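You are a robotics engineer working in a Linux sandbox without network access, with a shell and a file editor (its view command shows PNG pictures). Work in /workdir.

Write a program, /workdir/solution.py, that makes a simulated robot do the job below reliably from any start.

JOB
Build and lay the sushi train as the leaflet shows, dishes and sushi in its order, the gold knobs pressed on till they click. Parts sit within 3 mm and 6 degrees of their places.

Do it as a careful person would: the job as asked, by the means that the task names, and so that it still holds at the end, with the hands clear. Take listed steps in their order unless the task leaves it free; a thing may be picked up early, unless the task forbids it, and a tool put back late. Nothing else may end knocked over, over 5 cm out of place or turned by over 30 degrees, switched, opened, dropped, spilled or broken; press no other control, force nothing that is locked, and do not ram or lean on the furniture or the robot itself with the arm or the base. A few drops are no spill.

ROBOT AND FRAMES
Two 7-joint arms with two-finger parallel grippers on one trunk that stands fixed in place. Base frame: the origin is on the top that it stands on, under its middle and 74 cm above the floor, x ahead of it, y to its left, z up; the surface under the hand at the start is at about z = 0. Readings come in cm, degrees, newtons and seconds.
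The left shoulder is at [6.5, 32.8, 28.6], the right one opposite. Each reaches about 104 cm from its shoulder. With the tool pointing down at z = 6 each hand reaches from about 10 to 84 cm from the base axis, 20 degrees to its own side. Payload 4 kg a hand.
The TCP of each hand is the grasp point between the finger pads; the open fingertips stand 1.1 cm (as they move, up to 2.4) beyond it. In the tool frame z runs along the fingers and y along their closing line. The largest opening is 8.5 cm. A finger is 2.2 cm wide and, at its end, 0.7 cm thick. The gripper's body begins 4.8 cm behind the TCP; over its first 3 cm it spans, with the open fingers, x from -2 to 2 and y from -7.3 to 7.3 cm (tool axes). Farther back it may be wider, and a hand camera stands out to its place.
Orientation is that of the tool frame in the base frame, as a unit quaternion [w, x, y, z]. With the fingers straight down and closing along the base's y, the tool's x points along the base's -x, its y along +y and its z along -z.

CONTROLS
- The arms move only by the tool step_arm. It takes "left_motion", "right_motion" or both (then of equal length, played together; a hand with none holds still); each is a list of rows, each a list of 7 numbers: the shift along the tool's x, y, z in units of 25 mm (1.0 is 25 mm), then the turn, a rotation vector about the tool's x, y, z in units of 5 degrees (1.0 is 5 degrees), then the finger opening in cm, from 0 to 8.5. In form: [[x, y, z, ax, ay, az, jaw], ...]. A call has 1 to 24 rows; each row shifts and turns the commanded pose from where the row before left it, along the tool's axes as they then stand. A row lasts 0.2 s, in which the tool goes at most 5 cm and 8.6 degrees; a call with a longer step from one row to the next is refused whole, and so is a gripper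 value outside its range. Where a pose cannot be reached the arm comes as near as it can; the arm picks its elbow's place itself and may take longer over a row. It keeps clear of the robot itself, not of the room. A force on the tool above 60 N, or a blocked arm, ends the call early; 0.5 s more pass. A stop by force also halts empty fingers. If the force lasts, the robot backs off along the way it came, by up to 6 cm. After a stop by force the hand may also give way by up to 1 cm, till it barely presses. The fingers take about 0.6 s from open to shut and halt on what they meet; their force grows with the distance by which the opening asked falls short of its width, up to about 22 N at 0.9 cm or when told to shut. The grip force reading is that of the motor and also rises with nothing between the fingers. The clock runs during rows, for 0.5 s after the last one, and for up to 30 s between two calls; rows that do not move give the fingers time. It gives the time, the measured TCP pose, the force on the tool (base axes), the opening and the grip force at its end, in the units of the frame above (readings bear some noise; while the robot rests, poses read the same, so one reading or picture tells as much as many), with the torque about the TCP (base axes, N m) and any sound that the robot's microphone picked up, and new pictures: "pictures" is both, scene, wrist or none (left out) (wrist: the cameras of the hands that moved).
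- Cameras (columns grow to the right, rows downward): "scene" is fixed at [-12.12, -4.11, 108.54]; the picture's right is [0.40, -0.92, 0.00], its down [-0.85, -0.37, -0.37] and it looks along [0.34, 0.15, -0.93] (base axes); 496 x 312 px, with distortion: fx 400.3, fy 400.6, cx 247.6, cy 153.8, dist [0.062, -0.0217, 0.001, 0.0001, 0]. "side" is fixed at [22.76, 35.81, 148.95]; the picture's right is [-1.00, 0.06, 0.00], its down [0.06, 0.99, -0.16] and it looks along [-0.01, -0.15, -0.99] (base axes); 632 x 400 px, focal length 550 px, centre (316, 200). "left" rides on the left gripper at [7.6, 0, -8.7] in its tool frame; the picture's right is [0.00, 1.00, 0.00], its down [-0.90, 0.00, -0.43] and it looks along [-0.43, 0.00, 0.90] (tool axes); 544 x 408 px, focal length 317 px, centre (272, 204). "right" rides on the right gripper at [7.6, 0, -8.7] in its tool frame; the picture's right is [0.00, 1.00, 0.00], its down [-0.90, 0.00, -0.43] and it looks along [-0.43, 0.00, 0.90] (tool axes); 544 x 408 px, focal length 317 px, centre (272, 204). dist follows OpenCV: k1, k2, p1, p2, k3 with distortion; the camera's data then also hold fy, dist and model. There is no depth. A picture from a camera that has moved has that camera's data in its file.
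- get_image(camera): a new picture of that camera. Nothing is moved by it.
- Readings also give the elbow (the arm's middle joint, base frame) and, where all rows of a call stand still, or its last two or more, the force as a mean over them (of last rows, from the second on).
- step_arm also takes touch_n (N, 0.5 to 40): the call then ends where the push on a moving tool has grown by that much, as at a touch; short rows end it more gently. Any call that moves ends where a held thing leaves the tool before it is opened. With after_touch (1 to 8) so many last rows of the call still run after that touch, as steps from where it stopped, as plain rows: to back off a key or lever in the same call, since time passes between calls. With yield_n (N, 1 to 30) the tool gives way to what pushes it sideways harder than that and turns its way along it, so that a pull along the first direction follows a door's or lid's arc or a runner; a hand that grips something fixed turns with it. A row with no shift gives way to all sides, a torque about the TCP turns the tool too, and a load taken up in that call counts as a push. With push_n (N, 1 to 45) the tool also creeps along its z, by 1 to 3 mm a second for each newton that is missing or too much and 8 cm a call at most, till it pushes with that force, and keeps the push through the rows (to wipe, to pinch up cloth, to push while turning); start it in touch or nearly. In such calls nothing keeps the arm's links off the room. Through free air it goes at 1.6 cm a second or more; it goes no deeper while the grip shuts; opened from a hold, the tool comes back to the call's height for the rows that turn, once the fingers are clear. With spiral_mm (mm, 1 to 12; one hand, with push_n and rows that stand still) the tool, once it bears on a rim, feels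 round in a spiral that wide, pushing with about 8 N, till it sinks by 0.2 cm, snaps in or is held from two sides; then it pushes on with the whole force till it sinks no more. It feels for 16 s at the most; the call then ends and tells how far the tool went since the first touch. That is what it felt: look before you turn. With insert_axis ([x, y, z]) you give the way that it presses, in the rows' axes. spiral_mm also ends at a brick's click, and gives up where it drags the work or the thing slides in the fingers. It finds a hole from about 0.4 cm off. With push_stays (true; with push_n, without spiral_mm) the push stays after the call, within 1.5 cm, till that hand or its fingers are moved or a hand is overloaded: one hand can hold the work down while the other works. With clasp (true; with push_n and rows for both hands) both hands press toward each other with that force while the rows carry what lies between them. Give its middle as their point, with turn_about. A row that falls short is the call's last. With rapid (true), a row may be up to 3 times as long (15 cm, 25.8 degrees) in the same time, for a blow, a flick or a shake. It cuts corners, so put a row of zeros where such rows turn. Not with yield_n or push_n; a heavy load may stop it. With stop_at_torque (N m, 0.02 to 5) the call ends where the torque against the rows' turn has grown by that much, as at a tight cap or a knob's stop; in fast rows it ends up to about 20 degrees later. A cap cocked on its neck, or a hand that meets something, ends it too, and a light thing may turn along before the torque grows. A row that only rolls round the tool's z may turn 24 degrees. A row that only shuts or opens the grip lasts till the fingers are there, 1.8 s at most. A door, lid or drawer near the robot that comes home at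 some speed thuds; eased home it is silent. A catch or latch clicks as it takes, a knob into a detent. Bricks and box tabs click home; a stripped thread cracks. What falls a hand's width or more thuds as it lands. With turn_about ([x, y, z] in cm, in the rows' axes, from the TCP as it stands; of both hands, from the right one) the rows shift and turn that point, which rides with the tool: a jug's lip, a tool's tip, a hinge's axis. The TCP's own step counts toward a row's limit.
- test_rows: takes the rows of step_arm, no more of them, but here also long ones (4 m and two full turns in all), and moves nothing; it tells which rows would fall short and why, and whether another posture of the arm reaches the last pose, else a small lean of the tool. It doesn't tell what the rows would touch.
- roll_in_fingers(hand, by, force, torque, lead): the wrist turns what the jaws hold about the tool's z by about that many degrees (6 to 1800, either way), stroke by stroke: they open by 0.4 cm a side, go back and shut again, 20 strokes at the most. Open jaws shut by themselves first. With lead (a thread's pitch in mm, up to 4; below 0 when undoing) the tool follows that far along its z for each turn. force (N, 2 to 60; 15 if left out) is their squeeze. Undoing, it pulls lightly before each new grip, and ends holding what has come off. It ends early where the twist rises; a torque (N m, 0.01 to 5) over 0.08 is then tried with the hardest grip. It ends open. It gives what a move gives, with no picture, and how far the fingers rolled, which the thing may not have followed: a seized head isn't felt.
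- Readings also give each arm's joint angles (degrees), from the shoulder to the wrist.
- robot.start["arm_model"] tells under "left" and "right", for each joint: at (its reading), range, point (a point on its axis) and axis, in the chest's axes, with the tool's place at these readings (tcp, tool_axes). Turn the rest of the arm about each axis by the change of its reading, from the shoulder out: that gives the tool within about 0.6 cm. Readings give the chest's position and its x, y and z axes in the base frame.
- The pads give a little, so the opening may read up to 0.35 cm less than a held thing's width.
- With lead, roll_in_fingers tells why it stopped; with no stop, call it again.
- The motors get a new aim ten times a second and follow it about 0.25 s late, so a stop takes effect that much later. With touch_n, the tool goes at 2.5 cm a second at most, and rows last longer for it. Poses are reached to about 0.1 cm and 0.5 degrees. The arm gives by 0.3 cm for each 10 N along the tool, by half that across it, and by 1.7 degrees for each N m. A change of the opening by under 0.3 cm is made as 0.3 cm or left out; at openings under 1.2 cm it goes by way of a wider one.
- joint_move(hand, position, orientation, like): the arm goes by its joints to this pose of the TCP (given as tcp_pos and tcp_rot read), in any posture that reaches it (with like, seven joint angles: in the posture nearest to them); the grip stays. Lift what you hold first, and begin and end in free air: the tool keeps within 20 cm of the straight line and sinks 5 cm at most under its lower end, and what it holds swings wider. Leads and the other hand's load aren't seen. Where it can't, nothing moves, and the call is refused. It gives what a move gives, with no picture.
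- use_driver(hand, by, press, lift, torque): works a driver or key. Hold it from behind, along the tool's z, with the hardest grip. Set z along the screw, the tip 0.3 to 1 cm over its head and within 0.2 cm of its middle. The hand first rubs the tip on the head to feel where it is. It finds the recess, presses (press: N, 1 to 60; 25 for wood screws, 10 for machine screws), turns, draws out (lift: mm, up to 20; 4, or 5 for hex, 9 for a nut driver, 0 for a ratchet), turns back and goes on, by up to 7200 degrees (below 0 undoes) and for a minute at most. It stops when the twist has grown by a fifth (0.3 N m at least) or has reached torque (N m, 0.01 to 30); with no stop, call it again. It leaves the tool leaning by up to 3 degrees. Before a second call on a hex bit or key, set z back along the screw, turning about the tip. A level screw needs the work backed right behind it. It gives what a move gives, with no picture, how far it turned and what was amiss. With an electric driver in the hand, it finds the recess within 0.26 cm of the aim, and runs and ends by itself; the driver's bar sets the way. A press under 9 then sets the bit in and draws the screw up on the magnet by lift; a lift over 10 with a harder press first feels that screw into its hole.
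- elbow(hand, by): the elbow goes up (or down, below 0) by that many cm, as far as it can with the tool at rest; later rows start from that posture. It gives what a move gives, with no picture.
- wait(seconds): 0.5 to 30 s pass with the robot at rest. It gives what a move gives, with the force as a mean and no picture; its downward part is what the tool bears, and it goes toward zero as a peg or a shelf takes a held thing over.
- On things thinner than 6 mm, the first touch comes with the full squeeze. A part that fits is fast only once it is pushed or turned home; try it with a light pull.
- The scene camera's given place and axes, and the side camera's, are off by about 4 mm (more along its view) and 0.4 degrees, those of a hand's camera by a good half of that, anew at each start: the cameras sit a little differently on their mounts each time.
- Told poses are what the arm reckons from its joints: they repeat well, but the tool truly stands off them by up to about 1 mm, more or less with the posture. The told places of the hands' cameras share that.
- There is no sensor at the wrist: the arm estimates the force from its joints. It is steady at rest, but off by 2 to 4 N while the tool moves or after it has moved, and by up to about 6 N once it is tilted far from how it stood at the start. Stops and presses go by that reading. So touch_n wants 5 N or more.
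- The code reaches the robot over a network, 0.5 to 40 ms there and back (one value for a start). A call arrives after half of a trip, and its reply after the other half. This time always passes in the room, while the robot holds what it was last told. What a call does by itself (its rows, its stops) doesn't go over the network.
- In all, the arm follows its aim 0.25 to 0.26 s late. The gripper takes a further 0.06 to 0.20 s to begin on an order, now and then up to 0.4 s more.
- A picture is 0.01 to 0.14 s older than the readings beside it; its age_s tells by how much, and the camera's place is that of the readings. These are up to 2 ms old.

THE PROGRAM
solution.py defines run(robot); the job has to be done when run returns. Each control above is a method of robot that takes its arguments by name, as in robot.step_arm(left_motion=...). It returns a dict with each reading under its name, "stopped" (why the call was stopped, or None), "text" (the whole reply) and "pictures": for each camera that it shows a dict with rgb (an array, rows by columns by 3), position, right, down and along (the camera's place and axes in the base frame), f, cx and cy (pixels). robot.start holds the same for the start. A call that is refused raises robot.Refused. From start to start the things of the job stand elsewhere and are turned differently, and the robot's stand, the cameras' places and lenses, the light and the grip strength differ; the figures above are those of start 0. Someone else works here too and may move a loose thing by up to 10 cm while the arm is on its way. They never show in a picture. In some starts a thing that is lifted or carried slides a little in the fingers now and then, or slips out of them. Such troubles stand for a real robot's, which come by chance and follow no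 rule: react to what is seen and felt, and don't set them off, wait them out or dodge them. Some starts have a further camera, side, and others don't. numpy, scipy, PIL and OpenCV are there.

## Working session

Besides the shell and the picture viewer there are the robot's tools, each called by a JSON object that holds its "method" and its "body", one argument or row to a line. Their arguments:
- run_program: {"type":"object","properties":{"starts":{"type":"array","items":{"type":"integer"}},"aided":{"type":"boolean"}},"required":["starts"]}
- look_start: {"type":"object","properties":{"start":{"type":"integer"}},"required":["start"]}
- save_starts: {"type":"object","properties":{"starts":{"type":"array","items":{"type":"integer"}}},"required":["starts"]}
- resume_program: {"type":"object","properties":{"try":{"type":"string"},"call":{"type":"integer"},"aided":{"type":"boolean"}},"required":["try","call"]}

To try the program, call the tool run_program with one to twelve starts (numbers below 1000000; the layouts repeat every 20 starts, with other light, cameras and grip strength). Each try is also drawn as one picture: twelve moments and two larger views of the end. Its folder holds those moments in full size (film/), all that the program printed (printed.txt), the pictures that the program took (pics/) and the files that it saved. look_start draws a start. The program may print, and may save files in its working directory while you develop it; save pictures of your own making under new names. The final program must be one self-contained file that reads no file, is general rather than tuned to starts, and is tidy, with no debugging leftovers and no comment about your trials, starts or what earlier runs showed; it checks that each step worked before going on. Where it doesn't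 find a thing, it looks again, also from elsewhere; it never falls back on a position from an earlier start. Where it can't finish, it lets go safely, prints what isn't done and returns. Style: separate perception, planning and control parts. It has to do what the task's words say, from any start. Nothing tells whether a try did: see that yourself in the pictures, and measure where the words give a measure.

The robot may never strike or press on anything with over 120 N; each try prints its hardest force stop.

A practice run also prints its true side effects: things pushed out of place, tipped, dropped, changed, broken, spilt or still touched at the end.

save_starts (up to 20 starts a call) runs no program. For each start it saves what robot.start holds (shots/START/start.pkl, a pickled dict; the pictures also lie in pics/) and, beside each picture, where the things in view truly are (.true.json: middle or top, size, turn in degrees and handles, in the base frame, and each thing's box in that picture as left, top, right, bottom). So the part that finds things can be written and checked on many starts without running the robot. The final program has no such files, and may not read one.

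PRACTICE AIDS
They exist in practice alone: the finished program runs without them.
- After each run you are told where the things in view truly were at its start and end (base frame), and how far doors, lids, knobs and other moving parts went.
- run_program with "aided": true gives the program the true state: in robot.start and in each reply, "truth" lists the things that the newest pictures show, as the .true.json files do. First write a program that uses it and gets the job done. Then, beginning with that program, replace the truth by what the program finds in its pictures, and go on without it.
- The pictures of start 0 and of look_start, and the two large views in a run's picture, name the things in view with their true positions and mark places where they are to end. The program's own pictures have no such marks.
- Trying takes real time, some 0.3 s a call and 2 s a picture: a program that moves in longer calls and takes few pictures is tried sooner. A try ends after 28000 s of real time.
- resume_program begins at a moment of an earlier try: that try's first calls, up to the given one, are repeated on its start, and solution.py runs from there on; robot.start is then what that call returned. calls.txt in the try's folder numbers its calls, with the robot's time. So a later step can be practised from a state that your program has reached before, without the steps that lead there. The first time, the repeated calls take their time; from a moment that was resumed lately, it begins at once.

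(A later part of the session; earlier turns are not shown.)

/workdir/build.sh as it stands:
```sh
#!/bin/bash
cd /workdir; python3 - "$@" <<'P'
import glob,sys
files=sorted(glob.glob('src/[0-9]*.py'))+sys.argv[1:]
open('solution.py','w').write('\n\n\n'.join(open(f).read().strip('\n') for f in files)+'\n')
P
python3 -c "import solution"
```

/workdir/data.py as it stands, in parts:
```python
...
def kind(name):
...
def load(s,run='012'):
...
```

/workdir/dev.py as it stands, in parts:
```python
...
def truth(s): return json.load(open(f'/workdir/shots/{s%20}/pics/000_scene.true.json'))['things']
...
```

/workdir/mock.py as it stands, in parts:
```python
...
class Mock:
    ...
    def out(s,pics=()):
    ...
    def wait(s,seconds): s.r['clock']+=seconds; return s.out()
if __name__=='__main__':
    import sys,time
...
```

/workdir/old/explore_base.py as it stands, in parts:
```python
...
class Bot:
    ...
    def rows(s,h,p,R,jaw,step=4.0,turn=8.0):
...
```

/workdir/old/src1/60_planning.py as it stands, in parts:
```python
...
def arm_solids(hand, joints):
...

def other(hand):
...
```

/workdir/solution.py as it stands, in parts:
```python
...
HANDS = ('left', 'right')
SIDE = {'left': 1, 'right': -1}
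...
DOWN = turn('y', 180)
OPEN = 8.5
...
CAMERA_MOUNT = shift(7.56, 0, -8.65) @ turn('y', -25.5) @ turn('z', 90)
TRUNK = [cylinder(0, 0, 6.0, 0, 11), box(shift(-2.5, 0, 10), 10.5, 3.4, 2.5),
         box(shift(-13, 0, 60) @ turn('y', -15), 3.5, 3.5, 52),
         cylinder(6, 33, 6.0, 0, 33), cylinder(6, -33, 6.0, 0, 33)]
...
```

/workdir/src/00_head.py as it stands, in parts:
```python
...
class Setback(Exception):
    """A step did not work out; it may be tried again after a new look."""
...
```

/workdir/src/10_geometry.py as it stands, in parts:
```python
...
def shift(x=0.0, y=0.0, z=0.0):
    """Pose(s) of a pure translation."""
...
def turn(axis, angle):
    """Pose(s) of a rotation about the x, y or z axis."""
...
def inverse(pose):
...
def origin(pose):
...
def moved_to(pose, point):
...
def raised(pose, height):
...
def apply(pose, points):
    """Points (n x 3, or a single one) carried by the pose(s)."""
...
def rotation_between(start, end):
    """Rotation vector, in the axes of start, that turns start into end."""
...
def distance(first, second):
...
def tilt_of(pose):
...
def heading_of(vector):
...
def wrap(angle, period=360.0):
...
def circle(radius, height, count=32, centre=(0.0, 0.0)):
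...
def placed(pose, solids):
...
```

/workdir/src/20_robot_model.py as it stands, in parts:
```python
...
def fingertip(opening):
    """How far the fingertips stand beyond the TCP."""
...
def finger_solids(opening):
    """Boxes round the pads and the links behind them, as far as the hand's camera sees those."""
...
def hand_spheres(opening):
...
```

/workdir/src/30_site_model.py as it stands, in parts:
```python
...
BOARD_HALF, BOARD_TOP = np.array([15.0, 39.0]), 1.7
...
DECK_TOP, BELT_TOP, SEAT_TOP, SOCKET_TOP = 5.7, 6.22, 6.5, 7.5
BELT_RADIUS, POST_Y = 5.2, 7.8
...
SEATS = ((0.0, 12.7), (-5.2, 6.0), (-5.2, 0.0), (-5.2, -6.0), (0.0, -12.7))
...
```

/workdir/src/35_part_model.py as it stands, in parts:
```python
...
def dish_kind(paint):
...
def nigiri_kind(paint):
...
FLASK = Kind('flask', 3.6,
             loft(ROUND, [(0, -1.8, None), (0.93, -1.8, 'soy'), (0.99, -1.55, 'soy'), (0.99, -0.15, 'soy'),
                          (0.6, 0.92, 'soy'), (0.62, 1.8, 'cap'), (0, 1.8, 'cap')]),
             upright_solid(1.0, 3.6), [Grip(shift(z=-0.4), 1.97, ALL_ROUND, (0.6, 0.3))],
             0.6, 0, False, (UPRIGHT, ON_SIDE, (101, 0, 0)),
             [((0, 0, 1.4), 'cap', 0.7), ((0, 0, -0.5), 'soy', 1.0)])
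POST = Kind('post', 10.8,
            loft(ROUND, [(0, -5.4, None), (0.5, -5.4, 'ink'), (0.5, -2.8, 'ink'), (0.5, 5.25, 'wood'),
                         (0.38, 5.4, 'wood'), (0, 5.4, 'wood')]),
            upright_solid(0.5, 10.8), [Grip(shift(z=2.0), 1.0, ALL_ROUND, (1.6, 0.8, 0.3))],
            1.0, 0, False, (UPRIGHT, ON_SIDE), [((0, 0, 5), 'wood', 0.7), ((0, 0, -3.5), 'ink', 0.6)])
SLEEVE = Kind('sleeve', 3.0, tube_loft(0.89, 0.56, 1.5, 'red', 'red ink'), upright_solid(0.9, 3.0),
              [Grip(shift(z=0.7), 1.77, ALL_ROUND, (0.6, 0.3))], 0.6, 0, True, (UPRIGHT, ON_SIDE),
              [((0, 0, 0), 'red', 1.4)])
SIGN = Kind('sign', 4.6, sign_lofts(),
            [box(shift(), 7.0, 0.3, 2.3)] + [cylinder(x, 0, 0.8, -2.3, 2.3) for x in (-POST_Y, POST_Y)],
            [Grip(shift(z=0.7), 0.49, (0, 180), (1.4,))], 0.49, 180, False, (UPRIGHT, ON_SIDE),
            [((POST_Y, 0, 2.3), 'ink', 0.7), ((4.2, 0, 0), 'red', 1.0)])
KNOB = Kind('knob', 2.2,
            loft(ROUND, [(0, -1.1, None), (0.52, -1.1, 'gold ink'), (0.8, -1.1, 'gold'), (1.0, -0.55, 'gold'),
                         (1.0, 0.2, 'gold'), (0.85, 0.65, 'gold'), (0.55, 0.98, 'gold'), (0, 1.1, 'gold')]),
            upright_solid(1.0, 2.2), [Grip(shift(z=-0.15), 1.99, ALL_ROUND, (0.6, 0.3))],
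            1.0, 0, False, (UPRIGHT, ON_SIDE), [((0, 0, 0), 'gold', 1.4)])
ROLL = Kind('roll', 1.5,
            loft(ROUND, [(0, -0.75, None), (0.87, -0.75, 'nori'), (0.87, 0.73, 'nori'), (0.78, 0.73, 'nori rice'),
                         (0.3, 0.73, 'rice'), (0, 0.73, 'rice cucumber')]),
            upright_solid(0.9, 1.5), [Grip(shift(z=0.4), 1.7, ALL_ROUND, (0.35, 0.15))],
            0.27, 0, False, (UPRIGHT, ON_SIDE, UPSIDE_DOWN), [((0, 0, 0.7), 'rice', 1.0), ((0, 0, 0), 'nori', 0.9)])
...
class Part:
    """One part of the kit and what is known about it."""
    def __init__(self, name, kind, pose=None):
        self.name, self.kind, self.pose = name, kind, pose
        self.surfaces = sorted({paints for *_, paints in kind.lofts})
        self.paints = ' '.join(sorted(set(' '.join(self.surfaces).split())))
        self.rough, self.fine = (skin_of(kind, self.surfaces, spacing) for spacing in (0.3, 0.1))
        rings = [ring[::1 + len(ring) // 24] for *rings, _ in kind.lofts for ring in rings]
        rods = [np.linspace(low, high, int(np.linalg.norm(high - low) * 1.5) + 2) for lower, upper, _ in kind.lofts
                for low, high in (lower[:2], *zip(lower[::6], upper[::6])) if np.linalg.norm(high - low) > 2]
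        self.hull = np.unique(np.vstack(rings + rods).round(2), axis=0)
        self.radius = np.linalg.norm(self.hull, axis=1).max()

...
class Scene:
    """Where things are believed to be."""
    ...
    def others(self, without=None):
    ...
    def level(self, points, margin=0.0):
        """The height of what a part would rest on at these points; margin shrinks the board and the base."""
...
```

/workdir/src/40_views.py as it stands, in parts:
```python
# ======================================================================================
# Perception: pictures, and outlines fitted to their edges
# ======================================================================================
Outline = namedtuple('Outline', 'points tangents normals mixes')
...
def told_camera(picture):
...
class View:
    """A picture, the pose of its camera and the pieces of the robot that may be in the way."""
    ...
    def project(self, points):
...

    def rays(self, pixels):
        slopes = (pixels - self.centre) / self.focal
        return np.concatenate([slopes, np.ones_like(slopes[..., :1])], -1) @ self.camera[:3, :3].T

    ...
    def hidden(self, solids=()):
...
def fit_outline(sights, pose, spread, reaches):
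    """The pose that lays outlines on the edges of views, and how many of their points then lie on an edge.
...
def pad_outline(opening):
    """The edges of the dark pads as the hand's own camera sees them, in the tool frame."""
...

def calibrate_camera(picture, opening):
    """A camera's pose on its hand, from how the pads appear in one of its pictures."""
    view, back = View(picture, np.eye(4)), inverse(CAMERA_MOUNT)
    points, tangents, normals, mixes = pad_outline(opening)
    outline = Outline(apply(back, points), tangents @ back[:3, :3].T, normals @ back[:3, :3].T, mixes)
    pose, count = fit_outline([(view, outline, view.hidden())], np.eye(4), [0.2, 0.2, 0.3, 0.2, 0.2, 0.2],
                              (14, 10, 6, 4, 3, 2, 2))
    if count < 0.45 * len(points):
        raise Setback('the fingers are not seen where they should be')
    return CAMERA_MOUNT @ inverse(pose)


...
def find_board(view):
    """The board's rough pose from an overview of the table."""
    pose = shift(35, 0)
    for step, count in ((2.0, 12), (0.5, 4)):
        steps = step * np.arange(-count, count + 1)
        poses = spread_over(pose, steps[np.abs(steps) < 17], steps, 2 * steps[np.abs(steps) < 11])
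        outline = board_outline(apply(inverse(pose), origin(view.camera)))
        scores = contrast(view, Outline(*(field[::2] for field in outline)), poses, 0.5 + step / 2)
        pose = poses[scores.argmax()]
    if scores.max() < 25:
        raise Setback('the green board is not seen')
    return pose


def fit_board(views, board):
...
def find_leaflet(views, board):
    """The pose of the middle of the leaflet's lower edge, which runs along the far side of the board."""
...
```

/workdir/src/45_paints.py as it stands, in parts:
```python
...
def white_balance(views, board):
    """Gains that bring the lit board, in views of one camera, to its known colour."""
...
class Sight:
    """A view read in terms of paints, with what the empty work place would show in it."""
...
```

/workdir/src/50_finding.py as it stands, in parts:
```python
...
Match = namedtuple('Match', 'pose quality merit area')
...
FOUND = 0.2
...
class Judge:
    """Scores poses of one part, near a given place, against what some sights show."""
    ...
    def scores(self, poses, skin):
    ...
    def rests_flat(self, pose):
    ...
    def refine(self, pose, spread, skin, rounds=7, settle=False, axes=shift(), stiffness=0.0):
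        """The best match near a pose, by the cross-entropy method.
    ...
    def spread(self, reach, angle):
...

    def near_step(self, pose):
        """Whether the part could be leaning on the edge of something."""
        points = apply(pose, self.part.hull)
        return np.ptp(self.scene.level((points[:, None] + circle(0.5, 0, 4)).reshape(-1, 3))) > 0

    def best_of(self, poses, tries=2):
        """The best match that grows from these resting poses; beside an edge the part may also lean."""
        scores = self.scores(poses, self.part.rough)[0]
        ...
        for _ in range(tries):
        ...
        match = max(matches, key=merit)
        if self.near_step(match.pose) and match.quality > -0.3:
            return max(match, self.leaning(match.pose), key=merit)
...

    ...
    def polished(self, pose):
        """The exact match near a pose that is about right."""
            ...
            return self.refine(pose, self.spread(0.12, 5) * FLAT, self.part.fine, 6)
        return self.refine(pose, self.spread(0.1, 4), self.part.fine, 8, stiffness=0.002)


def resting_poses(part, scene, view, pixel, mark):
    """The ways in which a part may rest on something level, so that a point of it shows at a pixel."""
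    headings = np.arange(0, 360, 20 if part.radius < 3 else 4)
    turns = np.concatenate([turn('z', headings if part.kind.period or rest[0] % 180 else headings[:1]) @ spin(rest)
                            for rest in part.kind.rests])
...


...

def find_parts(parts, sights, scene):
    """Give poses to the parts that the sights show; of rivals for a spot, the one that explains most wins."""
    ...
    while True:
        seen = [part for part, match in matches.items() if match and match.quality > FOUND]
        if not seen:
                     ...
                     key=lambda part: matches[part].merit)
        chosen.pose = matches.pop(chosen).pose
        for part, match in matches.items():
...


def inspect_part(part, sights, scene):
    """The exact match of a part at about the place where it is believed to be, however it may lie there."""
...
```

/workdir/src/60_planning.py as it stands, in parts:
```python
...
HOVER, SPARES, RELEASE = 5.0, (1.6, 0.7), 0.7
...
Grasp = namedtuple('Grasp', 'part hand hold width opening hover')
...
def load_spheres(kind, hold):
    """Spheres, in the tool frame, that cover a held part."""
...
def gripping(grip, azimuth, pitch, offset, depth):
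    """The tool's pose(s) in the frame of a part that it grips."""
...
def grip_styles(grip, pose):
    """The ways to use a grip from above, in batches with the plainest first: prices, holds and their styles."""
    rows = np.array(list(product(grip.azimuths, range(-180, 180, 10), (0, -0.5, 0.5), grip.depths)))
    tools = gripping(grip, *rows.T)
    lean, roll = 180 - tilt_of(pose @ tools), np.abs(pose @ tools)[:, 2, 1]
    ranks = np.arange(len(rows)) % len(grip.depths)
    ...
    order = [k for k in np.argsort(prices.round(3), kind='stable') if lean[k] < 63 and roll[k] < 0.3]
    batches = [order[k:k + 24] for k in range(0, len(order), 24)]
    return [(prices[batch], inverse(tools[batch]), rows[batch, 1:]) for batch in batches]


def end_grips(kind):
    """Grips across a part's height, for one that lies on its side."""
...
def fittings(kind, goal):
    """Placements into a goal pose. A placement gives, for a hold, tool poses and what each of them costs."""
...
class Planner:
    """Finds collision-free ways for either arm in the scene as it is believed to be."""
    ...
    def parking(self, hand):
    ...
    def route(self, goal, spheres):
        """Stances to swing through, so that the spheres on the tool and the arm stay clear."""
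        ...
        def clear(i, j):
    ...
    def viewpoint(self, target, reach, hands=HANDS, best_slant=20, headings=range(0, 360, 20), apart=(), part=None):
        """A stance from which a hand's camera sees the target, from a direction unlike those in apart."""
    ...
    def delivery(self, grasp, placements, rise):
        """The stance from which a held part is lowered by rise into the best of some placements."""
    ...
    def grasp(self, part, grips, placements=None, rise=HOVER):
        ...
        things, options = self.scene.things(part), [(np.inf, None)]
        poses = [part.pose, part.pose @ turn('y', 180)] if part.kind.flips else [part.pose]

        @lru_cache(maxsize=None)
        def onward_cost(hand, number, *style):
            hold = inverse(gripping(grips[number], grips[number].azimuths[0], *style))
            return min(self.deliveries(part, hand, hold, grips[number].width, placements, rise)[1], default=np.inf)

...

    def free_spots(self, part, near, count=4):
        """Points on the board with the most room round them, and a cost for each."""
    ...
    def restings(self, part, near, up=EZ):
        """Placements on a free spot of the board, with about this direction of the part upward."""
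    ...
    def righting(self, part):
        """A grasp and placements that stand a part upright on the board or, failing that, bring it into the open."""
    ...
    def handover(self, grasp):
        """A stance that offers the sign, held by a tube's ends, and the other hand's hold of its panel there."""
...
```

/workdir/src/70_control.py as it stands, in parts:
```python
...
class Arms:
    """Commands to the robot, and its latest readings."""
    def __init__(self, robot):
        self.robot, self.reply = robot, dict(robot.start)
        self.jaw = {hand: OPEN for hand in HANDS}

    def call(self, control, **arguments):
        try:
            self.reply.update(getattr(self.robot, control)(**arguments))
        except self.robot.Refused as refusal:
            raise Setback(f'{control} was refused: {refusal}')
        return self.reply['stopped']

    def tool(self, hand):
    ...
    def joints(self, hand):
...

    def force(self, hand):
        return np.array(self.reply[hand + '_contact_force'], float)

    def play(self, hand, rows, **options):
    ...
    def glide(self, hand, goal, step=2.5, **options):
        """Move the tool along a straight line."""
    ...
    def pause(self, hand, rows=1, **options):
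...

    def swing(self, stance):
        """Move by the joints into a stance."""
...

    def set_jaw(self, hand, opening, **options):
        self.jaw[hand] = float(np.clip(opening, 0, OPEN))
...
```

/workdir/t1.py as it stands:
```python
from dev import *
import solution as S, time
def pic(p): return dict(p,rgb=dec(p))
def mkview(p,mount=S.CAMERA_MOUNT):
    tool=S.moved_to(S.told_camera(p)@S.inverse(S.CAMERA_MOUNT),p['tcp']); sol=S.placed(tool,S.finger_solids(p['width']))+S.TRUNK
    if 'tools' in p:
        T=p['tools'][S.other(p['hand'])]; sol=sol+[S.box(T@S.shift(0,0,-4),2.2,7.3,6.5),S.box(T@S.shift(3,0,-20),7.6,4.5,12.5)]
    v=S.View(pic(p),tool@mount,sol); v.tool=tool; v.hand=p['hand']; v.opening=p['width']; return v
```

```bash
cd /workdir && python3 - <<'E'
p='/workdir/src/60_planning.py'; s=open(p).read()
s=s.replace("""    batches = [order[k:k + 24] for k in range(0, len(order), 24)]
    return [(prices[batch], inverse(tools[batch]), rows[batch, 1:]) for batch in batches]
""","""    batches = [order[k:k + 24] for k in range(0, len(order), 24)]
    if tilt_of(pose) < 1:
        rows[:, 0] = grip.azimuths[0]
    return [(prices[batch], inverse(tools[batch]), rows[batch]) for batch in batches]
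""")
s=s.replace('''    """The ways to use a grip from above, in batches with the plainest first: prices, holds and their styles."""''',
'''    """The ways to use a grip from above, in batches with the plainest first: prices, holds and their styles.

    Holds of one style are alike when it comes to setting the part down.
    """''')
s=s.replace("""        poses = [part.pose, part.pose @ turn('y', 180)] if part.kind.flips else [part.pose]
""","""        poses = [part.pose] + [part.pose @ turn('x', 180)] * bool(part.kind.flips and tilt_of(part.pose) > 45)
""")
s=s.replace("hold = inverse(gripping(grips[number], grips[number].azimuths[0], *style))","hold = inverse(gripping(grips[number], *style))")
open(p,'w').write(s)

p='/workdir/src/40_views.py'; s=open(p).read()
old=s[s.index("def calibrate_camera"):s.index("@lru_cache(maxsize=None)\ndef belt_outline")]
s=s.replace(old,'''def calibrate_camera(pictures, opening):
    """A camera's pose on its hand, from how the pads appear in some of its pictures."""
    views, back = [View(picture, np.eye(4)) for picture in pictures], inverse(CAMERA_MOUNT)
    points, tangents, normals, mixes = pad_outline(opening)
    outline = Outline(apply(back, points), tangents @ back[:3, :3].T, normals @ back[:3, :3].T, mixes)
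    pose, count = fit_outline([(view, outline, view.hidden()) for view in views], np.eye(4),
                              np.array([0.2, 0.2, 0.3, 0.2, 0.2, 0.2]) / len(views) ** 0.5, (14, 10, 6, 4, 3, 2, 2))
    if count < 0.35 * len(points) * len(views):
        raise Setback('the fingers are not seen where they should be')
    return CAMERA_MOUNT @ inverse(pose)


''')
open(p,'w').write(s)

p='/workdir/src/50_finding.py'; s=open(p).read()
s=s.replace('''        return self.refine(pose, self.spread(0.1, 4), self.part.fine, 8, stiffness=0.002)
''','''        return self.refine(pose, self.spread(0.1, 4), self.part.fine, 8, stiffness=0.002)

    def tracked(self, pose):
        """The exact match of a part whose tilt is known."""
        free = [1, 1, not self.rests_flat(pose), 0, 0, self.part.kind.period > 0 or tilt_of(pose) > 1]
        return self.refine(pose, self.spread(0.14, 4) * free, self.part.fine, 7, stiffness=0.001)
''')
s=s.replace('''def find_parts(parts, sights, scene):''','''def find_parts(parts, sights, scene, least=FOUND):''').replace("match and match.quality > FOUND]","match and match.quality > least]")
s=s.replace("chosen.pose = matches.pop(chosen).pose","chosen.pose, chosen.inspected = levelled(chosen.kind, matches.pop(chosen).pose), False")
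s=s.replace('''def resting_poses(''','''def levelled(kind, pose):
    """The same pose of a part, but with a round one turned about its axis so that its y is level."""
    if kind.period:
        return pose
    tilt = tilt_of(pose)
    axis = -pose[:3, 2] if kind.flips and tilt > 135 else pose[:3, 2]
    heading = heading_of(axis) if tilt % 180 > 1e-3 else 0.0
    return moved_to(turn('z', heading) @ turn('y', np.degrees(np.arccos(np.clip(axis[2], -1, 1)))), origin(pose))


def resting_poses(''')
open(p,'w').write(s)

p='/workdir/src/35_part_model.py'; s=open(p).read()
s=s.replace("""        self.name, self.kind, self.pose = name, kind, pose
""","""        self.name, self.kind, self.pose = name, kind, pose
        self.inspected = self.done = False
""")
open(p,'w').write(s)

p='/workdir/src/70_control.py'; s=open(p).read()
s=s.replace("""        self.jaw = {hand: OPEN for hand in HANDS}
""","""        self.jaw = {hand: OPEN for hand in HANDS}
        self.refused = {hand: [] for hand in HANDS}
        self.sounds = ''
""")
s=s.replace("""            self.reply.update(getattr(self.robot, control)(**arguments))
        except self.robot.Refused as refusal:
            raise Setback(f'{control} was refused: {refusal}')
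        return self.reply['stopped']
""","""            reply = getattr(self.robot, control)(**arguments)
        except self.robot.Refused as refusal:
            raise Setback(f'{control} was refused: {refusal}')
        self.reply.update(reply)
        self.sounds += ' ' + str(reply.get('heard') or '')
        return reply['stopped']
""")
s=s.replace("""    def force(self, hand):
        return np.array(self.reply[hand + '_contact_force'], float)
""","""    def height(self, hand):
        return self.reply[hand + '_tcp_pos'][2]

    def holds(self, hand, width):
        \"\"\"Whether the fingers press on something of about this width.\"\"\"
        return self.reply[hand + '_gripper_force'] > 0.8 and 0.6 * width < self.width(hand) < width + 0.4
""")
old=s[s.index("    def swing("):s.index("    def set_jaw")]
s=s.replace(old,'''    def lower(self, hand, goal, step=0.15, force=5.0, **options):
        """Move towards a pose until the hand feels a touch; tells how far above the pose it stopped."""
        self.glide(hand, goal, step, touch_n=force, **options)
        return self.height(hand) - goal[2, 3]

    def swing(self, stance):
        """Move by the joints into a stance."""
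        x, y, z, w = Rotation.from_matrix(stance.tool[:3, :3]).as_quat().tolist()
        try:
            stopped = self.call('joint_move', hand=stance.hand, position=origin(stance.tool).tolist(),
                                orientation=[w, x, y, z], like=stance.joints.tolist())
        except Setback:
            self.refused[stance.hand].append(stance.joints)
            raise
        if stopped:
            raise Setback(f'the {stance.hand} arm was stopped: {stopped}')

''')
open(p,'w').write(s)
E
cat > src/55_eyes.py <<'E'
# ======================================================================================
# Perception: keeping the scene up to date
# ======================================================================================

Shot = namedtuple('Shot', 'hand picture tool solids')
Shot.__doc__ = """A picture of a hand's camera, with the tool's pose and the pieces of the robot that it may show."""

CLEAR = 0.38


class Eyes:
    """Turns pictures into knowledge of the scene. It keeps the sights taken since anything last moved."""

    def __init__(self, arms, scene):
        self.arms, self.scene = arms, scene
        self.mounts, self.gains, self.sights = {}, {}, []

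    def overview(self):
        """Find the board roughly with whichever of the fixed cameras shows it."""
        solids = TRUNK + MOUNTS + [solid for hand in HANDS for solid in arm_solids(hand, self.arms.joints(hand))]
        for name in ('scene', 'side'):
            picture = self.arms.reply['pictures'].get(name)
            board = None if picture is None else find_board(View(picture, told_camera(picture), solids))
            if board is not None:
                self.scene.board = self.scene.base = board
                self.scene.leaflet = board @ shift(BOARD_HALF[0] + 1.5)
                return True
        return False

    def shot(self, hand):
        picture = self.arms.reply['pictures'][hand]
        tool = moved_to(told_camera(picture) @ inverse(CAMERA_MOUNT), origin(self.arms.tool(hand)))
        solids = (placed(tool, finger_solids(self.arms.width(hand))) + TRUNK + MOUNTS
                  + arm_solids(hand, self.arms.joints(hand))[:1]
                  + arm_solids(other(hand), self.arms.joints(other(hand))))
        return Shot(hand, picture, tool, solids)

    def view(self, shot):
        return View(shot.picture, shot.tool @ self.mounts[shot.hand], shot.solids)

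    def learn_site(self, shots):
        """Calibrate both cameras and find board, leaflet, base and parts, from shots taken with open jaws."""
        scene = self.scene
        for hand in HANDS:
            pictures = [shot.picture for shot in shots if shot.hand == hand]
            self.mounts[hand] = calibrate_camera(pictures, self.arms.width(hand))
        views = [self.view(shot) for shot in shots]
        scene.board = scene.base = fit_board(views, scene.board)
        scene.leaflet = find_leaflet(views, scene.board)
        bases = [base for base in (fit_base(view, scene.base) for view in views) if base is not None]
        if not bases:
            raise Setback('the belt base is not seen')
        scene.base = min(bases, key=lambda base: distance(base, np.mean(bases, 0)))
        for hand in HANDS:
            self.gains[hand] = white_balance([v for v, shot in zip(views, shots) if shot.hand == hand], scene.board)
        self.sights = [Sight(view, self.gains[shot.hand], scene) for view, shot in zip(views, shots)]
        self.find(FOUND)

    def note(self, shot, held=()):
        """Take in a new shot; loose parts that it does not show where they were are looked for afresh.

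        held: the solids of a part in the hand.
        """
        view = self.view(shot._replace(solids=shot.solids + list(held)))
        sight = Sight(view, self.gains[shot.hand], self.scene)
        self.sights = self.sights[-12:] + [sight]
        for part in self.scene.others():
            if not part.done and view.shows(origin(part.pose)) and self.is_gone(part, sight):
                part.pose, self.sights = None, [sight]
        return sight

    def is_gone(self, part, sight):
        judge = Judge(part, [sight], self.scene, origin(part.pose))
        match = judge.match(part.pose)
        return match.area > 150 and match.quality < 0.05 and judge.tracked(part.pose).quality < 0.05

    def forget(self):
        """Drop the sights, as something has been moved."""
        self.sights = []

    def missing(self):
        return [part for part in self.scene.parts if part.pose is None]

    def find(self, least):
        find_parts(self.missing(), self.sights, self.scene, least)

    def inspect(self, part, sights):
        """Work out how a part lies, from close sights of it."""
        match = inspect_part(part, sights, self.scene)
        part.pose = levelled(part.kind, match.pose)
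        if match.quality < FOUND / 2:
            part.pose, self.sights = None, self.sights[-1:]
            raise Setback(f'the {part.name} is not where it was seen')

    def track(self, part, pose, sights):
        """The exact pose of a part that lies about as given, or None if it is not there."""
        match = Judge(part, sights, self.scene, origin(pose)).tracked(pose)
        return match.pose if match.quality > FOUND / 2 else None

    def fit_base(self, sight):
        """Bring the base's pose into line with what a hand sees from where it is."""
        solids = [solid for part in self.scene.others() for solid in part.solids()]
        base = fit_base(sight.view, self.scene.base, solids)
        if base is not None:
            self.scene.base = base

    def hold(self, grasp, shot):
        """How a part lies in the fingers: between the pads it can only slide and swing."""
        sight = Sight(self.view(shot), self.gains[shot.hand], self.scene)
        pose = shot.tool @ grasp.hold
        judge = Judge(grasp.part, [sight], self.scene, origin(pose))
        before = judge.match(pose)
        after = judge.refine(pose, judge.spread(0.3, 6) * [1, 0, 1, 0, 1, 0], grasp.part.fine, 8,
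                             axes=shot.tool, stiffness=0.01)
        return inverse(shot.tool) @ after.pose, before, after
E
cat > src/75_skills.py <<'E'
# ======================================================================================
# Control: looking, picking and placing
# ======================================================================================

SURVEYS = (((10, 33), (-12, 33), (-13, 4), (13, 9)),
           ((0, 43), (-18, 19), (0, 0), (15, 22)),
           ((-20, 40), (-22, 3), (-2, 18), (16, 42)))
TRIAL_OFFSETS = np.array([(0, 0), (1, 0), (-1, 0), (0, 0.9), (0, -0.9), (2, 0), (-2, 0), (1, 0.9), (-1, -0.9),
                          (1, -0.9), (-1, 0.9), (3, 0), (-3, 0), (0, 1.8), (0, -1.8)]) * 0.14


class Worker:
    """The skills of the two hands. Each leaves the hands in free air, also when it fails."""

    def __init__(self, robot, scene):
        self.scene, self.arms = scene, Arms(robot)
        self.eyes = Eyes(self.arms, scene)
        self.planner = Planner(scene, self.arms, self.parked_joints)
        self.router = Planner(scene, self.arms, self.arms.joints)
        self.parkings, self.grasp, self.last_hand = {}, None, HANDS[0]

    # ---- getting about

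    def parked_joints(self, hand):
        return self.parkings[hand].joints if hand in self.parkings else None

    def move(self, stance):
        """Swing along a clear route, with whatever the hand holds."""
        spheres = hand_spheres(self.arms.width(stance.hand))
        loaded = self.grasp and self.grasp.hand == stance.hand
        if loaded:
            spheres = np.vstack([spheres, load_spheres(self.grasp.part.kind, self.grasp.hold)])
        for node in self.router.route(stance, spheres):
            self.arms.swing(node)
            if loaded:
                self.check_hold()

    def park(self, hand):
        self.parkings[hand] = self.planner.parking(hand)
        if distance(self.arms.tool(hand), self.parkings[hand].tool) > 1:
            self.move(self.parkings[hand])

    def go(self, stance):
        """Get the other hand out of the way, then move."""
        self.park(other(stance.hand))
        self.last_hand = stance.hand
        self.move(stance)

    def rise(self, hand, height=HOVER, **options):
        self.arms.glide(hand, raised(self.arms.tool(hand), height), 1.5, **options)

    # ---- looking

    def shoot(self, hand):
        self.arms.pause(hand, pictures='wrist')
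        return self.eyes.shot(hand)

    def look(self, stance):
        self.go(stance)
        return self.eyes.note(self.shoot(stance.hand))

    def survey(self, targets, hands):
        """Shots from well above these points, and above their mirror images on the right half of the board."""
        for hand in hands:
            for x, y in targets:
                target = apply(self.scene.board, [x, SIDE[hand] * y, BOARD_TOP])
                for _ in range(2):
                    try:
                        self.go(self.planner.viewpoint(target, 29, (hand,), 8, (160, 180, 200)))
                    except Setback:
                        continue
                    yield self.shoot(hand)
                    break

    def get_to_know_site(self):
        """Find the board, then look the whole work place over with both hands."""
        arms, eyes = self.arms, self.eyes
        shots = [eyes.shot(hand) for hand in HANDS]
        for hand in HANDS:
            if arms.height(hand) > 25:
                arms.glide(hand, raised(arms.tool(hand), 24 - arms.height(hand)), 4.0, pictures='scene')
        for _ in range(3):
            if eyes.overview():
                break
            for hand in HANDS:
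                arms.glide(hand, shift(0, 6 * SIDE[hand]) @ arms.tool(hand), pictures='scene', touch_n=10)
        else:
            raise Setback('the green board is not seen')
        for targets in SURVEYS:
            shots += self.survey(targets, HANDS[::-1])
            try:
                return eyes.learn_site(shots)
            except Setback as setback:
                print(f'looking again, as {setback}')
        raise Setback('the work place is not recognised')

    def search(self, near=None):
        """Look for the parts whose place is unknown: first round a point, then all over."""
        eyes = self.eyes
        eyes.find(CLEAR)
        if near is not None and eyes.missing():
            self.arms.set_jaw(self.last_hand, OPEN)
            self.look(self.planner.viewpoint(np.r_[near[:2], BOARD_TOP], 27, best_slant=5))
            eyes.find(CLEAR)
        for targets in SURVEYS:
            if eyes.missing():
                for shot in self.survey(targets, (self.last_hand, other(self.last_hand))):
                    eyes.note(shot)
                    eyes.find(CLEAR)
                    if not eyes.missing():
                        return
                eyes.find(FOUND)

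    def inspect(self, part):
        """Look closely at a part from two sides, to tell how it lies."""
        centre, reach = origin(part.pose), 17 + 4 * (part.radius > 3)
        first = self.planner.viewpoint(centre, reach, best_slant=25, part=part)
        sights = [self.look(first)]
        if part.pose is not None:
            seen_from = centre - origin(sights[0].view.camera)
            sights.append(self.look(self.planner.viewpoint(centre, reach, (first.hand,), 35, apart=[seen_from], part=part)))
        if part.pose is None:
            raise Setback(f'the {part.name} is not where it was seen')
        self.eyes.inspect(part, sights)
        part.inspected = True

    # ---- picking

    def pick(self, grasp, lift=HOVER):
        """Take a part, after a last look from right above it."""
        arms, part, hand = self.arms, grasp.part, grasp.hand
        arms.set_jaw(hand, grasp.opening)
        sight = self.look(grasp.hover)
        planned = raised(grasp.hover.tool, -HOVER) @ grasp.hold
        pose = None if part.pose is None else self.eyes.track(part, planned, self.eyes.sights[-3:] if tilt_of(planned) > 1 else [sight])
        if pose is None:
            part.pose, self.eyes.sights = None, [sight]
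            raise Setback(f'the {part.name} is not where it was seen')
        if distance(pose, planned) > 0.7:
            part.pose, part.inspected = pose, False
            raise Setback(f'the {part.name} is a little off from where it was seen')
        tool = pose @ inverse(grasp.hold)
        self.eyes.forget()
        arms.glide(hand, raised(tool, min(HOVER - 0.5, 3.5)), 1.5)
        self.close_on(grasp, tool, raised(tool, HOVER))
        self.rise(hand, lift)
        self.check_hold()

    def close_on(self, grasp, tool, retreat):
        """Bring the open fingers round a part and close them; if that fails, go back."""
        arms, part, hand = self.arms, grasp.part, grasp.hand
        part.inspected = False
        blocked = arms.glide(hand, tool, 0.4, touch_n=7) and distance(arms.tool(hand), tool) > 0.2
        if not blocked:
            arms.set_jaw(hand, grasp.width - part.kind.squeeze)
            if arms.holds(hand, grasp.width):
                miss = inverse(arms.tool(hand)) @ tool
                hold = shift(miss[0, 3], 0, miss[2, 3]) @ turn('y', rotation_between(np.eye(4), miss)[1]) @ grasp.hold
                self.grasp, part.pose = grasp._replace(hold=hold), None
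                return
            arms.set_jaw(hand, grasp.opening)
        arms.glide(hand, retreat, 1.5)
        raise Setback(f'the fingers {"were blocked at" if blocked else "missed"} the {part.name}')

    def check_hold(self):
        grasp = self.grasp
        if not self.arms.holds(grasp.hand, grasp.width):
            self.grasp = None
            self.eyes.forget()
            raise Setback(f'the {grasp.part.name} has slipped out of the fingers')

    # ---- placing

    def carry(self, placements, rise):
        """Take the held part above the best placement, and look at it and at what lies below."""
        grasp = self.grasp
        stance = self.planner.delivery(grasp, placements, rise)
        self.go(stance)
        shot = self.shoot(grasp.hand)
        self.check_hold()
        hold, before, after = self.eyes.hold(grasp, shot)
        return stance, self.eyes.note(shot, placed(shot.tool @ grasp.hold, grasp.part.kind.solids))

    def release(self, pose, lift=HOVER):
        """Let go of the held part, which should then be at a pose, and look at it from above."""
        grasp, self.grasp = self.grasp, None
        self.arms.set_jaw(grasp.hand, max(grasp.width + RELEASE, 1.5))
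        grasp.part.pose = levelled(grasp.part.kind, pose)
        self.eyes.forget()
        self.rise(grasp.hand, lift)

    def set_down(self, placements):
        """Put the held part down on the board."""
        grasp, arms = self.grasp, self.arms
        stance, _ = self.carry(placements, HOVER)
        tool = raised(stance.tool, -HOVER)
        arms.glide(grasp.hand, raised(tool, 1.2), 0.8, touch_n=8)
        arms.lower(grasp.hand, raised(tool, -0.1 if grasp.part.kind.squeeze < 0.4 else -0.5))
        pose = tool @ grasp.hold
        if tilt_of(pose) < 45:
            pose = shift(*pose[:2, 3], BOARD_TOP + grasp.part.kind.height / 2) @ turn('z', heading_of(pose[:3, 0]))
        self.release(pose)

    def hand_over(self):
        """Pass the sign from the hand that holds it by its edges to the other, which takes it by its faces."""
        arms, given = self.arms, self.grasp
        part, giver, taker, width = given.part, given.hand, other(given.hand), SIGN.grips[0].width
        offer, hold = self.planner.handover(given)
        self.go(offer)
        pose = arms.tool(giver) @ given.hold
        arms.set_jaw(taker, width + 2.5)
        hover = self.router.stance(taker, (pose @ inverse(hold) @ shift(z=-HOVER))[None])
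        try:
            part.pose = pose
            self.move(hover)
            part.pose = None
            seen = Judge(part, [self.eyes.note(self.shoot(taker))], self.scene, origin(pose)).polished(pose)
            self.check_hold()
            if seen.quality > FOUND:
                pose = seen.pose
            self.close_on(Grasp(part, taker, hold, width, width + 2.5, hover), pose @ inverse(hold), hover.tool)
            arms.set_jaw(giver, given.width + 1.6)
            arms.glide(giver, arms.tool(giver) @ shift(z=-HOVER), 1.5)
            part.pose = pose
            self.park(giver)
        finally:
            part.pose = None
        self.check_hold()

    def set_upright(self, part):
        """Stand a part up on a free spot of the board, or at least bring it a step nearer to that."""
        near = origin(part.pose)
        if part.kind is SIGN and tilt_of(part.pose) > 45:
            self.pick(self.planner.grasp(part, end_grips(SIGN)))
            self.hand_over()
            placements = self.planner.restings(part, near)
        else:
            grasp, placements = self.planner.righting(part)
            self.pick(grasp)
        self.set_down(placements)

    def feel_in(self, seat, travel):
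        """Lower the held part into the mouth of its place; where it meets the rim, try a little beside."""
        arms, hand = self.arms, self.grasp.hand
        bite, ways = min(travel, 1.2), turn('z', heading_of(seat[:3, 1]) - 90)[:3, :2]
        for offset in TRIAL_OFFSETS:
            aim = shift(*ways @ offset) @ seat
            arms.glide(hand, raised(aim, travel + 0.45), 0.6, touch_n=8)
            short = arms.lower(hand, raised(aim, travel - bite))
            self.check_hold()
            if short < 0.45:
                return aim
            self.rise(hand, 0.4)
        arms.glide(hand, raised(seat, travel + 2))
        raise Setback(f'the {self.grasp.part.name} does not go into its place')

    def fit(self, step):
        """Pick a part up and put it into its place on the base."""
        arms, scene, part = self.arms, self.scene, step.part
        rise = step.travel + 2.5
        beside = distance(part.pose, scene.base @ step.place) < step.travel + 1
        self.pick(self.planner.grasp(part, part.kind.grips, fittings(part.kind, scene.base @ step.place), rise),
                  max(HOVER, rise * beside))
        hand, planned_base = self.grasp.hand, scene.base
        stance, sight = self.carry(fittings(part.kind, scene.base @ step.place), rise)
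        self.eyes.fit_base(sight)
        seat = scene.base @ inverse(planned_base) @ raised(stance.tool, -rise)
        arms.sounds = ''
        if step.travel > 1:
            seat = self.feel_in(seat, step.travel)
        if arms.height(hand) > seat[2, 3] + 1.2:
            arms.glide(hand, raised(seat, 0.9), 0.6, touch_n=8)
        if part.kind is KNOB:
            arms.lower(hand, raised(seat, -0.5), force=14)
        else:
            arms.lower(hand, raised(seat, 0.0 if part.kind.squeeze < 0.4 else -0.3))
        self.check_hold()
        self.release(scene.base @ step.place, max(HOVER, rise - part.kind.height / 2))
        if part.kind is KNOB and 'snap' not in arms.sounds:
            self.press_home(hand, part)

    def press_home(self, hand, knob):
        """Press a knob down on its post with the shut fingers until it clicks."""
        arms = self.arms
        top = apply(knob.pose, [0, 0, KNOB.height / 2 + fingertip(0)])
        heading = heading_of(arms.tool(hand)[:3, 1]) - 90
        tool = shift(*top) @ turn('z', heading) @ DOWN
        arms.set_jaw(hand, 0)
        arms.glide(hand, raised(tool, 2.0))
        arms.lower(hand, raised(tool, -1.0), force=28)
        self.rise(hand)
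        arms.set_jaw(hand, KNOB.grips[0].width + RELEASE)
        if 'snap' not in arms.sounds:
            print('a knob was pressed home, but no click was heard')

    def check_place(self, step, hand):
        """Whether a part is seen to sit in its place."""
        part = step.part
        part.done = True
        sight = self.eyes.note(self.shoot(hand))
        self.eyes.fit_base(sight)
        goal = self.scene.base @ step.place
        match = Judge(part, [sight], self.scene, origin(goal)).tracked(goal)
        twist = wrap(heading_of(match.pose[:3, 0]) - heading_of(goal[:3, 0]), 180)
        part.done = match.quality > -1 and distance(match.pose, goal) < 5
        return part.done, match, goal

    def put_aside(self):
        """Set down whatever is held, the way it is held."""
        if self.grasp:
            self.check_hold()
            grasp, tool = self.grasp, self.arms.tool(self.grasp.hand)
            try:
                self.set_down(self.planner.restings(grasp.part, origin(tool)))
            except NoWay:
                self.set_down(self.planner.restings(grasp.part, origin(tool), (DOWN @ grasp.hold)[2, :3]))

    def withdraw(self):
        """Let go safely and take both hands clear."""
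        for action in (self.put_aside, self.put_straight_down, lambda: self.park(self.last_hand),
                       lambda: self.park(other(self.last_hand))):
            try:
                action()
            except Setback as setback:
                print(f'while withdrawing: {setback}')

    def put_straight_down(self):
        if self.grasp:
            hand, tool = self.grasp.hand, self.arms.tool(self.grasp.hand)
            self.arms.lower(hand, moved_to(tool, [*tool[:2, 3], 2.5]), 0.5)
            self.release(self.arms.tool(hand) @ self.grasp.hold)
E
cat > src/80_job.py <<'E'
# ======================================================================================
# The job
# ======================================================================================

Step = namedtuple('Step', 'part place travel')
Step.__doc__ = """place: the part's final pose in the base's frame; travel: how far it slides in to get there."""

MENU = (('red', 'egg'), ('blue', 'carrot'), ('white', 'roll'), ('green', 'beetroot'), ('black', 'cucumber'))
POST_TOP, DISH_FLOOR = DECK_TOP + POST.height, 7.0
ATTEMPTS = 12


def leaflet_steps():
    """The leaflet's steps in their order; its dishes and sushi run from left to right."""
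    def step(name, kind, spot, foot, mouth):
        return Step(Part(name, kind), shift(*spot, foot + kind.height / 2) @ turn('z', 90), mouth - foot)

    posts = (('left', (0, POST_Y)), ('right', (0, -POST_Y)))
    steps = [step('soy flask', FLASK, (0, 0), DECK_TOP, DECK_TOP + 0.4)]
    steps += [step(f'{side} post', POST, spot, DECK_TOP, SOCKET_TOP) for side, spot in posts]
    steps += [step(f'{side} sleeve', SLEEVE, spot, SOCKET_TOP, POST_TOP) for side, spot in posts]
    steps += [step('sign', SIGN, (0, 0), SOCKET_TOP + SLEEVE.height, POST_TOP)]
    steps += [step(f'{side} knob', KNOB, spot, POST_TOP - 1.45, POST_TOP) for side, spot in posts]
    steps += [step(f'{paint} dish', dish_kind(paint), seat, BELT_TOP, SEAT_TOP) for (paint, _), seat in zip(MENU, SEATS)]
    steps += [step(f'{sushi} sushi', ROLL if sushi == 'roll' else nigiri_kind(sushi), seat, DISH_FLOOR, DISH_FLOOR + 0.5)
              for (_, sushi), seat in zip(MENU, SEATS)]
    return steps


def advance(worker, step):
    """Do the next thing that brings a part nearer to its place."""
    part = step.part
    if not part.inspected and (tilt_of(part.pose) > 1 or worker.scene.near_step(part, part.pose)):
        worker.inspect(part)
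    elif tilt_of(part.pose) > 1:
        worker.set_upright(part)
    else:
        worker.fit(step)
        worker.check_place(step, worker.last_hand)


def carry_out(worker, step):
    """Work at a step until it is seen to be done, or the attempts are used up."""
    part, near = step.part, None
    for _ in range(ATTEMPTS):
        try:
            worker.put_aside()
            if worker.eyes.missing():
                worker.search(near)
            if part.pose is None:
                raise Setback(f'the {part.name} is not found')
            near = origin(part.pose)
            advance(worker, step)
        except Setback as setback:
            print(f'{part.name}: {setback}')
            if part.pose is None:
                near = origin(worker.arms.tool(worker.last_hand))
        if part.done:
            return
    raise Setback(f'the {part.name} could not be put in its place')


def run(robot):
    scene, steps = Scene(), leaflet_steps()
    scene.parts = [step.part for step in steps]
    worker = Worker(robot, scene)
    try:
        worker.get_to_know_site()
        for step in steps:
            carry_out(worker, step)
    except Setback as setback:
        print(f'giving up: {setback}')
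    if scene.board is not None:
        worker.withdraw()
    undone = [part.name for part in scene.parts if not part.done]
    print('not done: ' + ', '.join(undone) if undone else 'the sushi train is built and laid')
E
python3 - <<'E'
p='/workdir/src/50_finding.py'; s=open(p).read()
old=s[s.index("    def near_step(self, pose):"):s.index("    def best_of(")]
s=s.replace(old,"").replace("self.near_step(match.pose)","self.scene.near_step(self.part, match.pose)")
open(p,'w').write(s)
p='/workdir/src/35_part_model.py'; s=open(p).read()
s+='''
    def near_step(self, part, pose):
        """Whether a part in this pose could be leaning on the edge of something."""
        points = apply(pose, part.hull)
        return np.ptp(self.level((points[:, None] + circle(0.5, 0, 4)).reshape(-1, 3))) > 0
'''
open(p,'w').write(s)
p='/workdir/src/40_views.py'; s=open(p).read()
s=s.replace("""    if scores.max() < 25:
        raise Setback('the green board is not seen')
    return pose
""","""    return pose if scores.max() > 25 else None
""").replace("""The board's rough pose from an overview of the table.""","""The board's rough pose from an overview of the table, or None.""")
s=s.replace('''    def rays(self, pixels):''','''    def shows(self, point):
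        return (np.abs(self.project(point) - self.size / 2) < self.size / 2 - 10).all()

    def rays(self, pixels):''')
open(p,'w').write(s)
E
./build.sh && python3 -c "import solution"
```

```text
(no output)
```

```bash
cd /workdir && export OMP_NUM_THREADS=1 OPENBLAS_NUM_THREADS=1; cat > fake.py <<'E'
"""Plan the whole job on true poses with a kinematic mock and fake eyes."""
from data import *
from mock import Mock
import sys,os,io,contextlib
from multiprocessing import Pool
KN=pickle.load(open('/workdir/knobs.pkl','rb'))
def world(n):
    T=truth(n); B=np.array([33.8,-4,0])+shift(n); f=f'/workdir/runs/012_start{n%20+20}/gt.pkl'; out=[]
    G=pickle.load(open(f,'rb')) if os.path.exists(f) else None
    for k,t in enumerate(T):
        K=kind(t['name']); c=np.array(t['centre']); P=S.shift(*c)@S.turn('z',t['yaw'])
        if t['tilt']>3:
            if G: P=G[k]
            else:
                r=c-B; hd=(0 if r[0]>0 else 180) if abs(r[0])-15>abs(r[1])-39 else (90 if r[1]>0 else -90); P=S.shift(*c)@S.turn('z',hd)@S.turn('y',t['tilt'])
        out.append((t['name'],K,S.levelled(K,P)))
    kn=KN.get(n%20+20) or []
    for k in range(2): out.append(('knob',S.KNOB,S.shift(*kn[k]) if len(kn)==2 else None))
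    return B,out
def assign(parts,W):
    W=list(W); R={}
    for p in parts:
        k=next(k for k,(nm,K,P) in enumerate(W) if K.name==p.kind.name and (K.name not in('dish','nigiri') or nm.split()[0]==p.name.split()[0])); R[p]=W.pop(k)[2]
    return R
def one(n,verbose=False):
    B,W=world(n); m=Mock(n); log=[]
    class V: camera=np.eye(4)
    class Eyes(S.Eyes):
        def overview(s): s.scene.board=s.scene.base=S.shift(*B); s.scene.leaflet=S.shift(*B)@S.shift(18,0,0); return True
        def learn_site(s,shots):
            for p,P in assign(s.scene.parts,W).items(): p.pose=P
            for p in s.scene.parts:
                if p.pose is None: p.pose=S.shift(*w.planner.free_spots(p,B+[0,25,0])[0][0])@S.shift(z=1.1)
        def note(s,shot,held=()):
            v=V(); v.view=V(); v.view.camera=shot.tool@S.CAMERA_MOUNT; return v
        def inspect(s,p,sights): pass
        def track(s,p,pose,sights): return pose
        def fit_base(s,sight): pass
        def hold(s,g,shot): return g.hold,None,None
    class Wk(S.Worker):
        def pick(s,g,*a):
            log.append(f"{g.part.name[:9]}:{g.hand[0]}{180-S.tilt_of(g.hover.tool):.0f}" + ('n' if g.opening-g.width<1 else '')); super().pick(g,*a)
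        def release(s,pose,*a):
            log[-1]+=f">{180-S.tilt_of(s.arms.tool(s.grasp.hand)):.0f}"+(f"@{(S.origin(pose)-B)[:2].round(0)}" if pose[2,3]<5.9 else ''); super().release(pose,*a)
        def check_place(s,step,hand): step.part.done=True
        def press_home(s,*a): pass
        def __init__(s,r,sc):
            nonlocal w; super().__init__(r,sc); s.eyes=Eyes(s.arms,sc); s.arms.holds=lambda h,w:True; w=s
    class J:
        def __init__(s,*a): pass
        def polished(s,p): return S.Match(p,1,1,1)
    w=None; o=(S.Worker,S.Judge); S.Worker,S.Judge=Wk,J; t=time.time(); buf=io.StringIO()
    try:
        with contextlib.redirect_stdout(buf): S.run(m)
    finally: S.Worker,S.Judge=o
    odd=[l for l in log if verbose or not l.endswith(('l0>0','r0>0'))]
    return f"{n} cpu{time.time()-t:.0f} clock{m.r['clock']:.0f} "+' '.join(odd)+'\n   '+buf.getvalue()[-400:].replace('the sushi train is built and laid\n','').replace('\n',' | ')
if __name__=='__main__':
    cv2.setNumThreads(0)
    with Pool(2) as P:
        for r in P.imap(one,[int(a) for a in sys.argv[1:]] or range(20)): print(r.rstrip(),flush=True)
E
python3 -c "
import pickle;K=pickle.load(open('knobs.pkl','rb'));print({k:len(v) for k,v in K.items()})"; timeout 550 python3 fake.py 5 3
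```

```text
{22: 2, 23: 2, 24: 2, 27: 2, 30: 2, 31: 2, 32: 2, 33: 2, 37: 2, 38: 2, 34: 2, 36: 2}
5 cpu17 clock644 soy flask:r10>10 left slee:l20>20 sign:l10>10 right kno:l10>10 red dish:r10>10 blue dish:l10>10 green dis:l20>20 black dis:l10>10 egg sushi:r40>40
3 cpu19 clock775 soy flask:r10>10@[-11.  23.] soy flask:r30>50@[-11.  23.] left slee:l20>20 right sle:l21>60@[-11.  31.] right sle:l20>20 red dish:r10>10 blue dish:r20>20 black dis:r20>20 carrot su:r4>0@[  9. -35.] carrot su:r20>60@[  9. -35.] roll sush:r7>60@[ 11. -35.]
```

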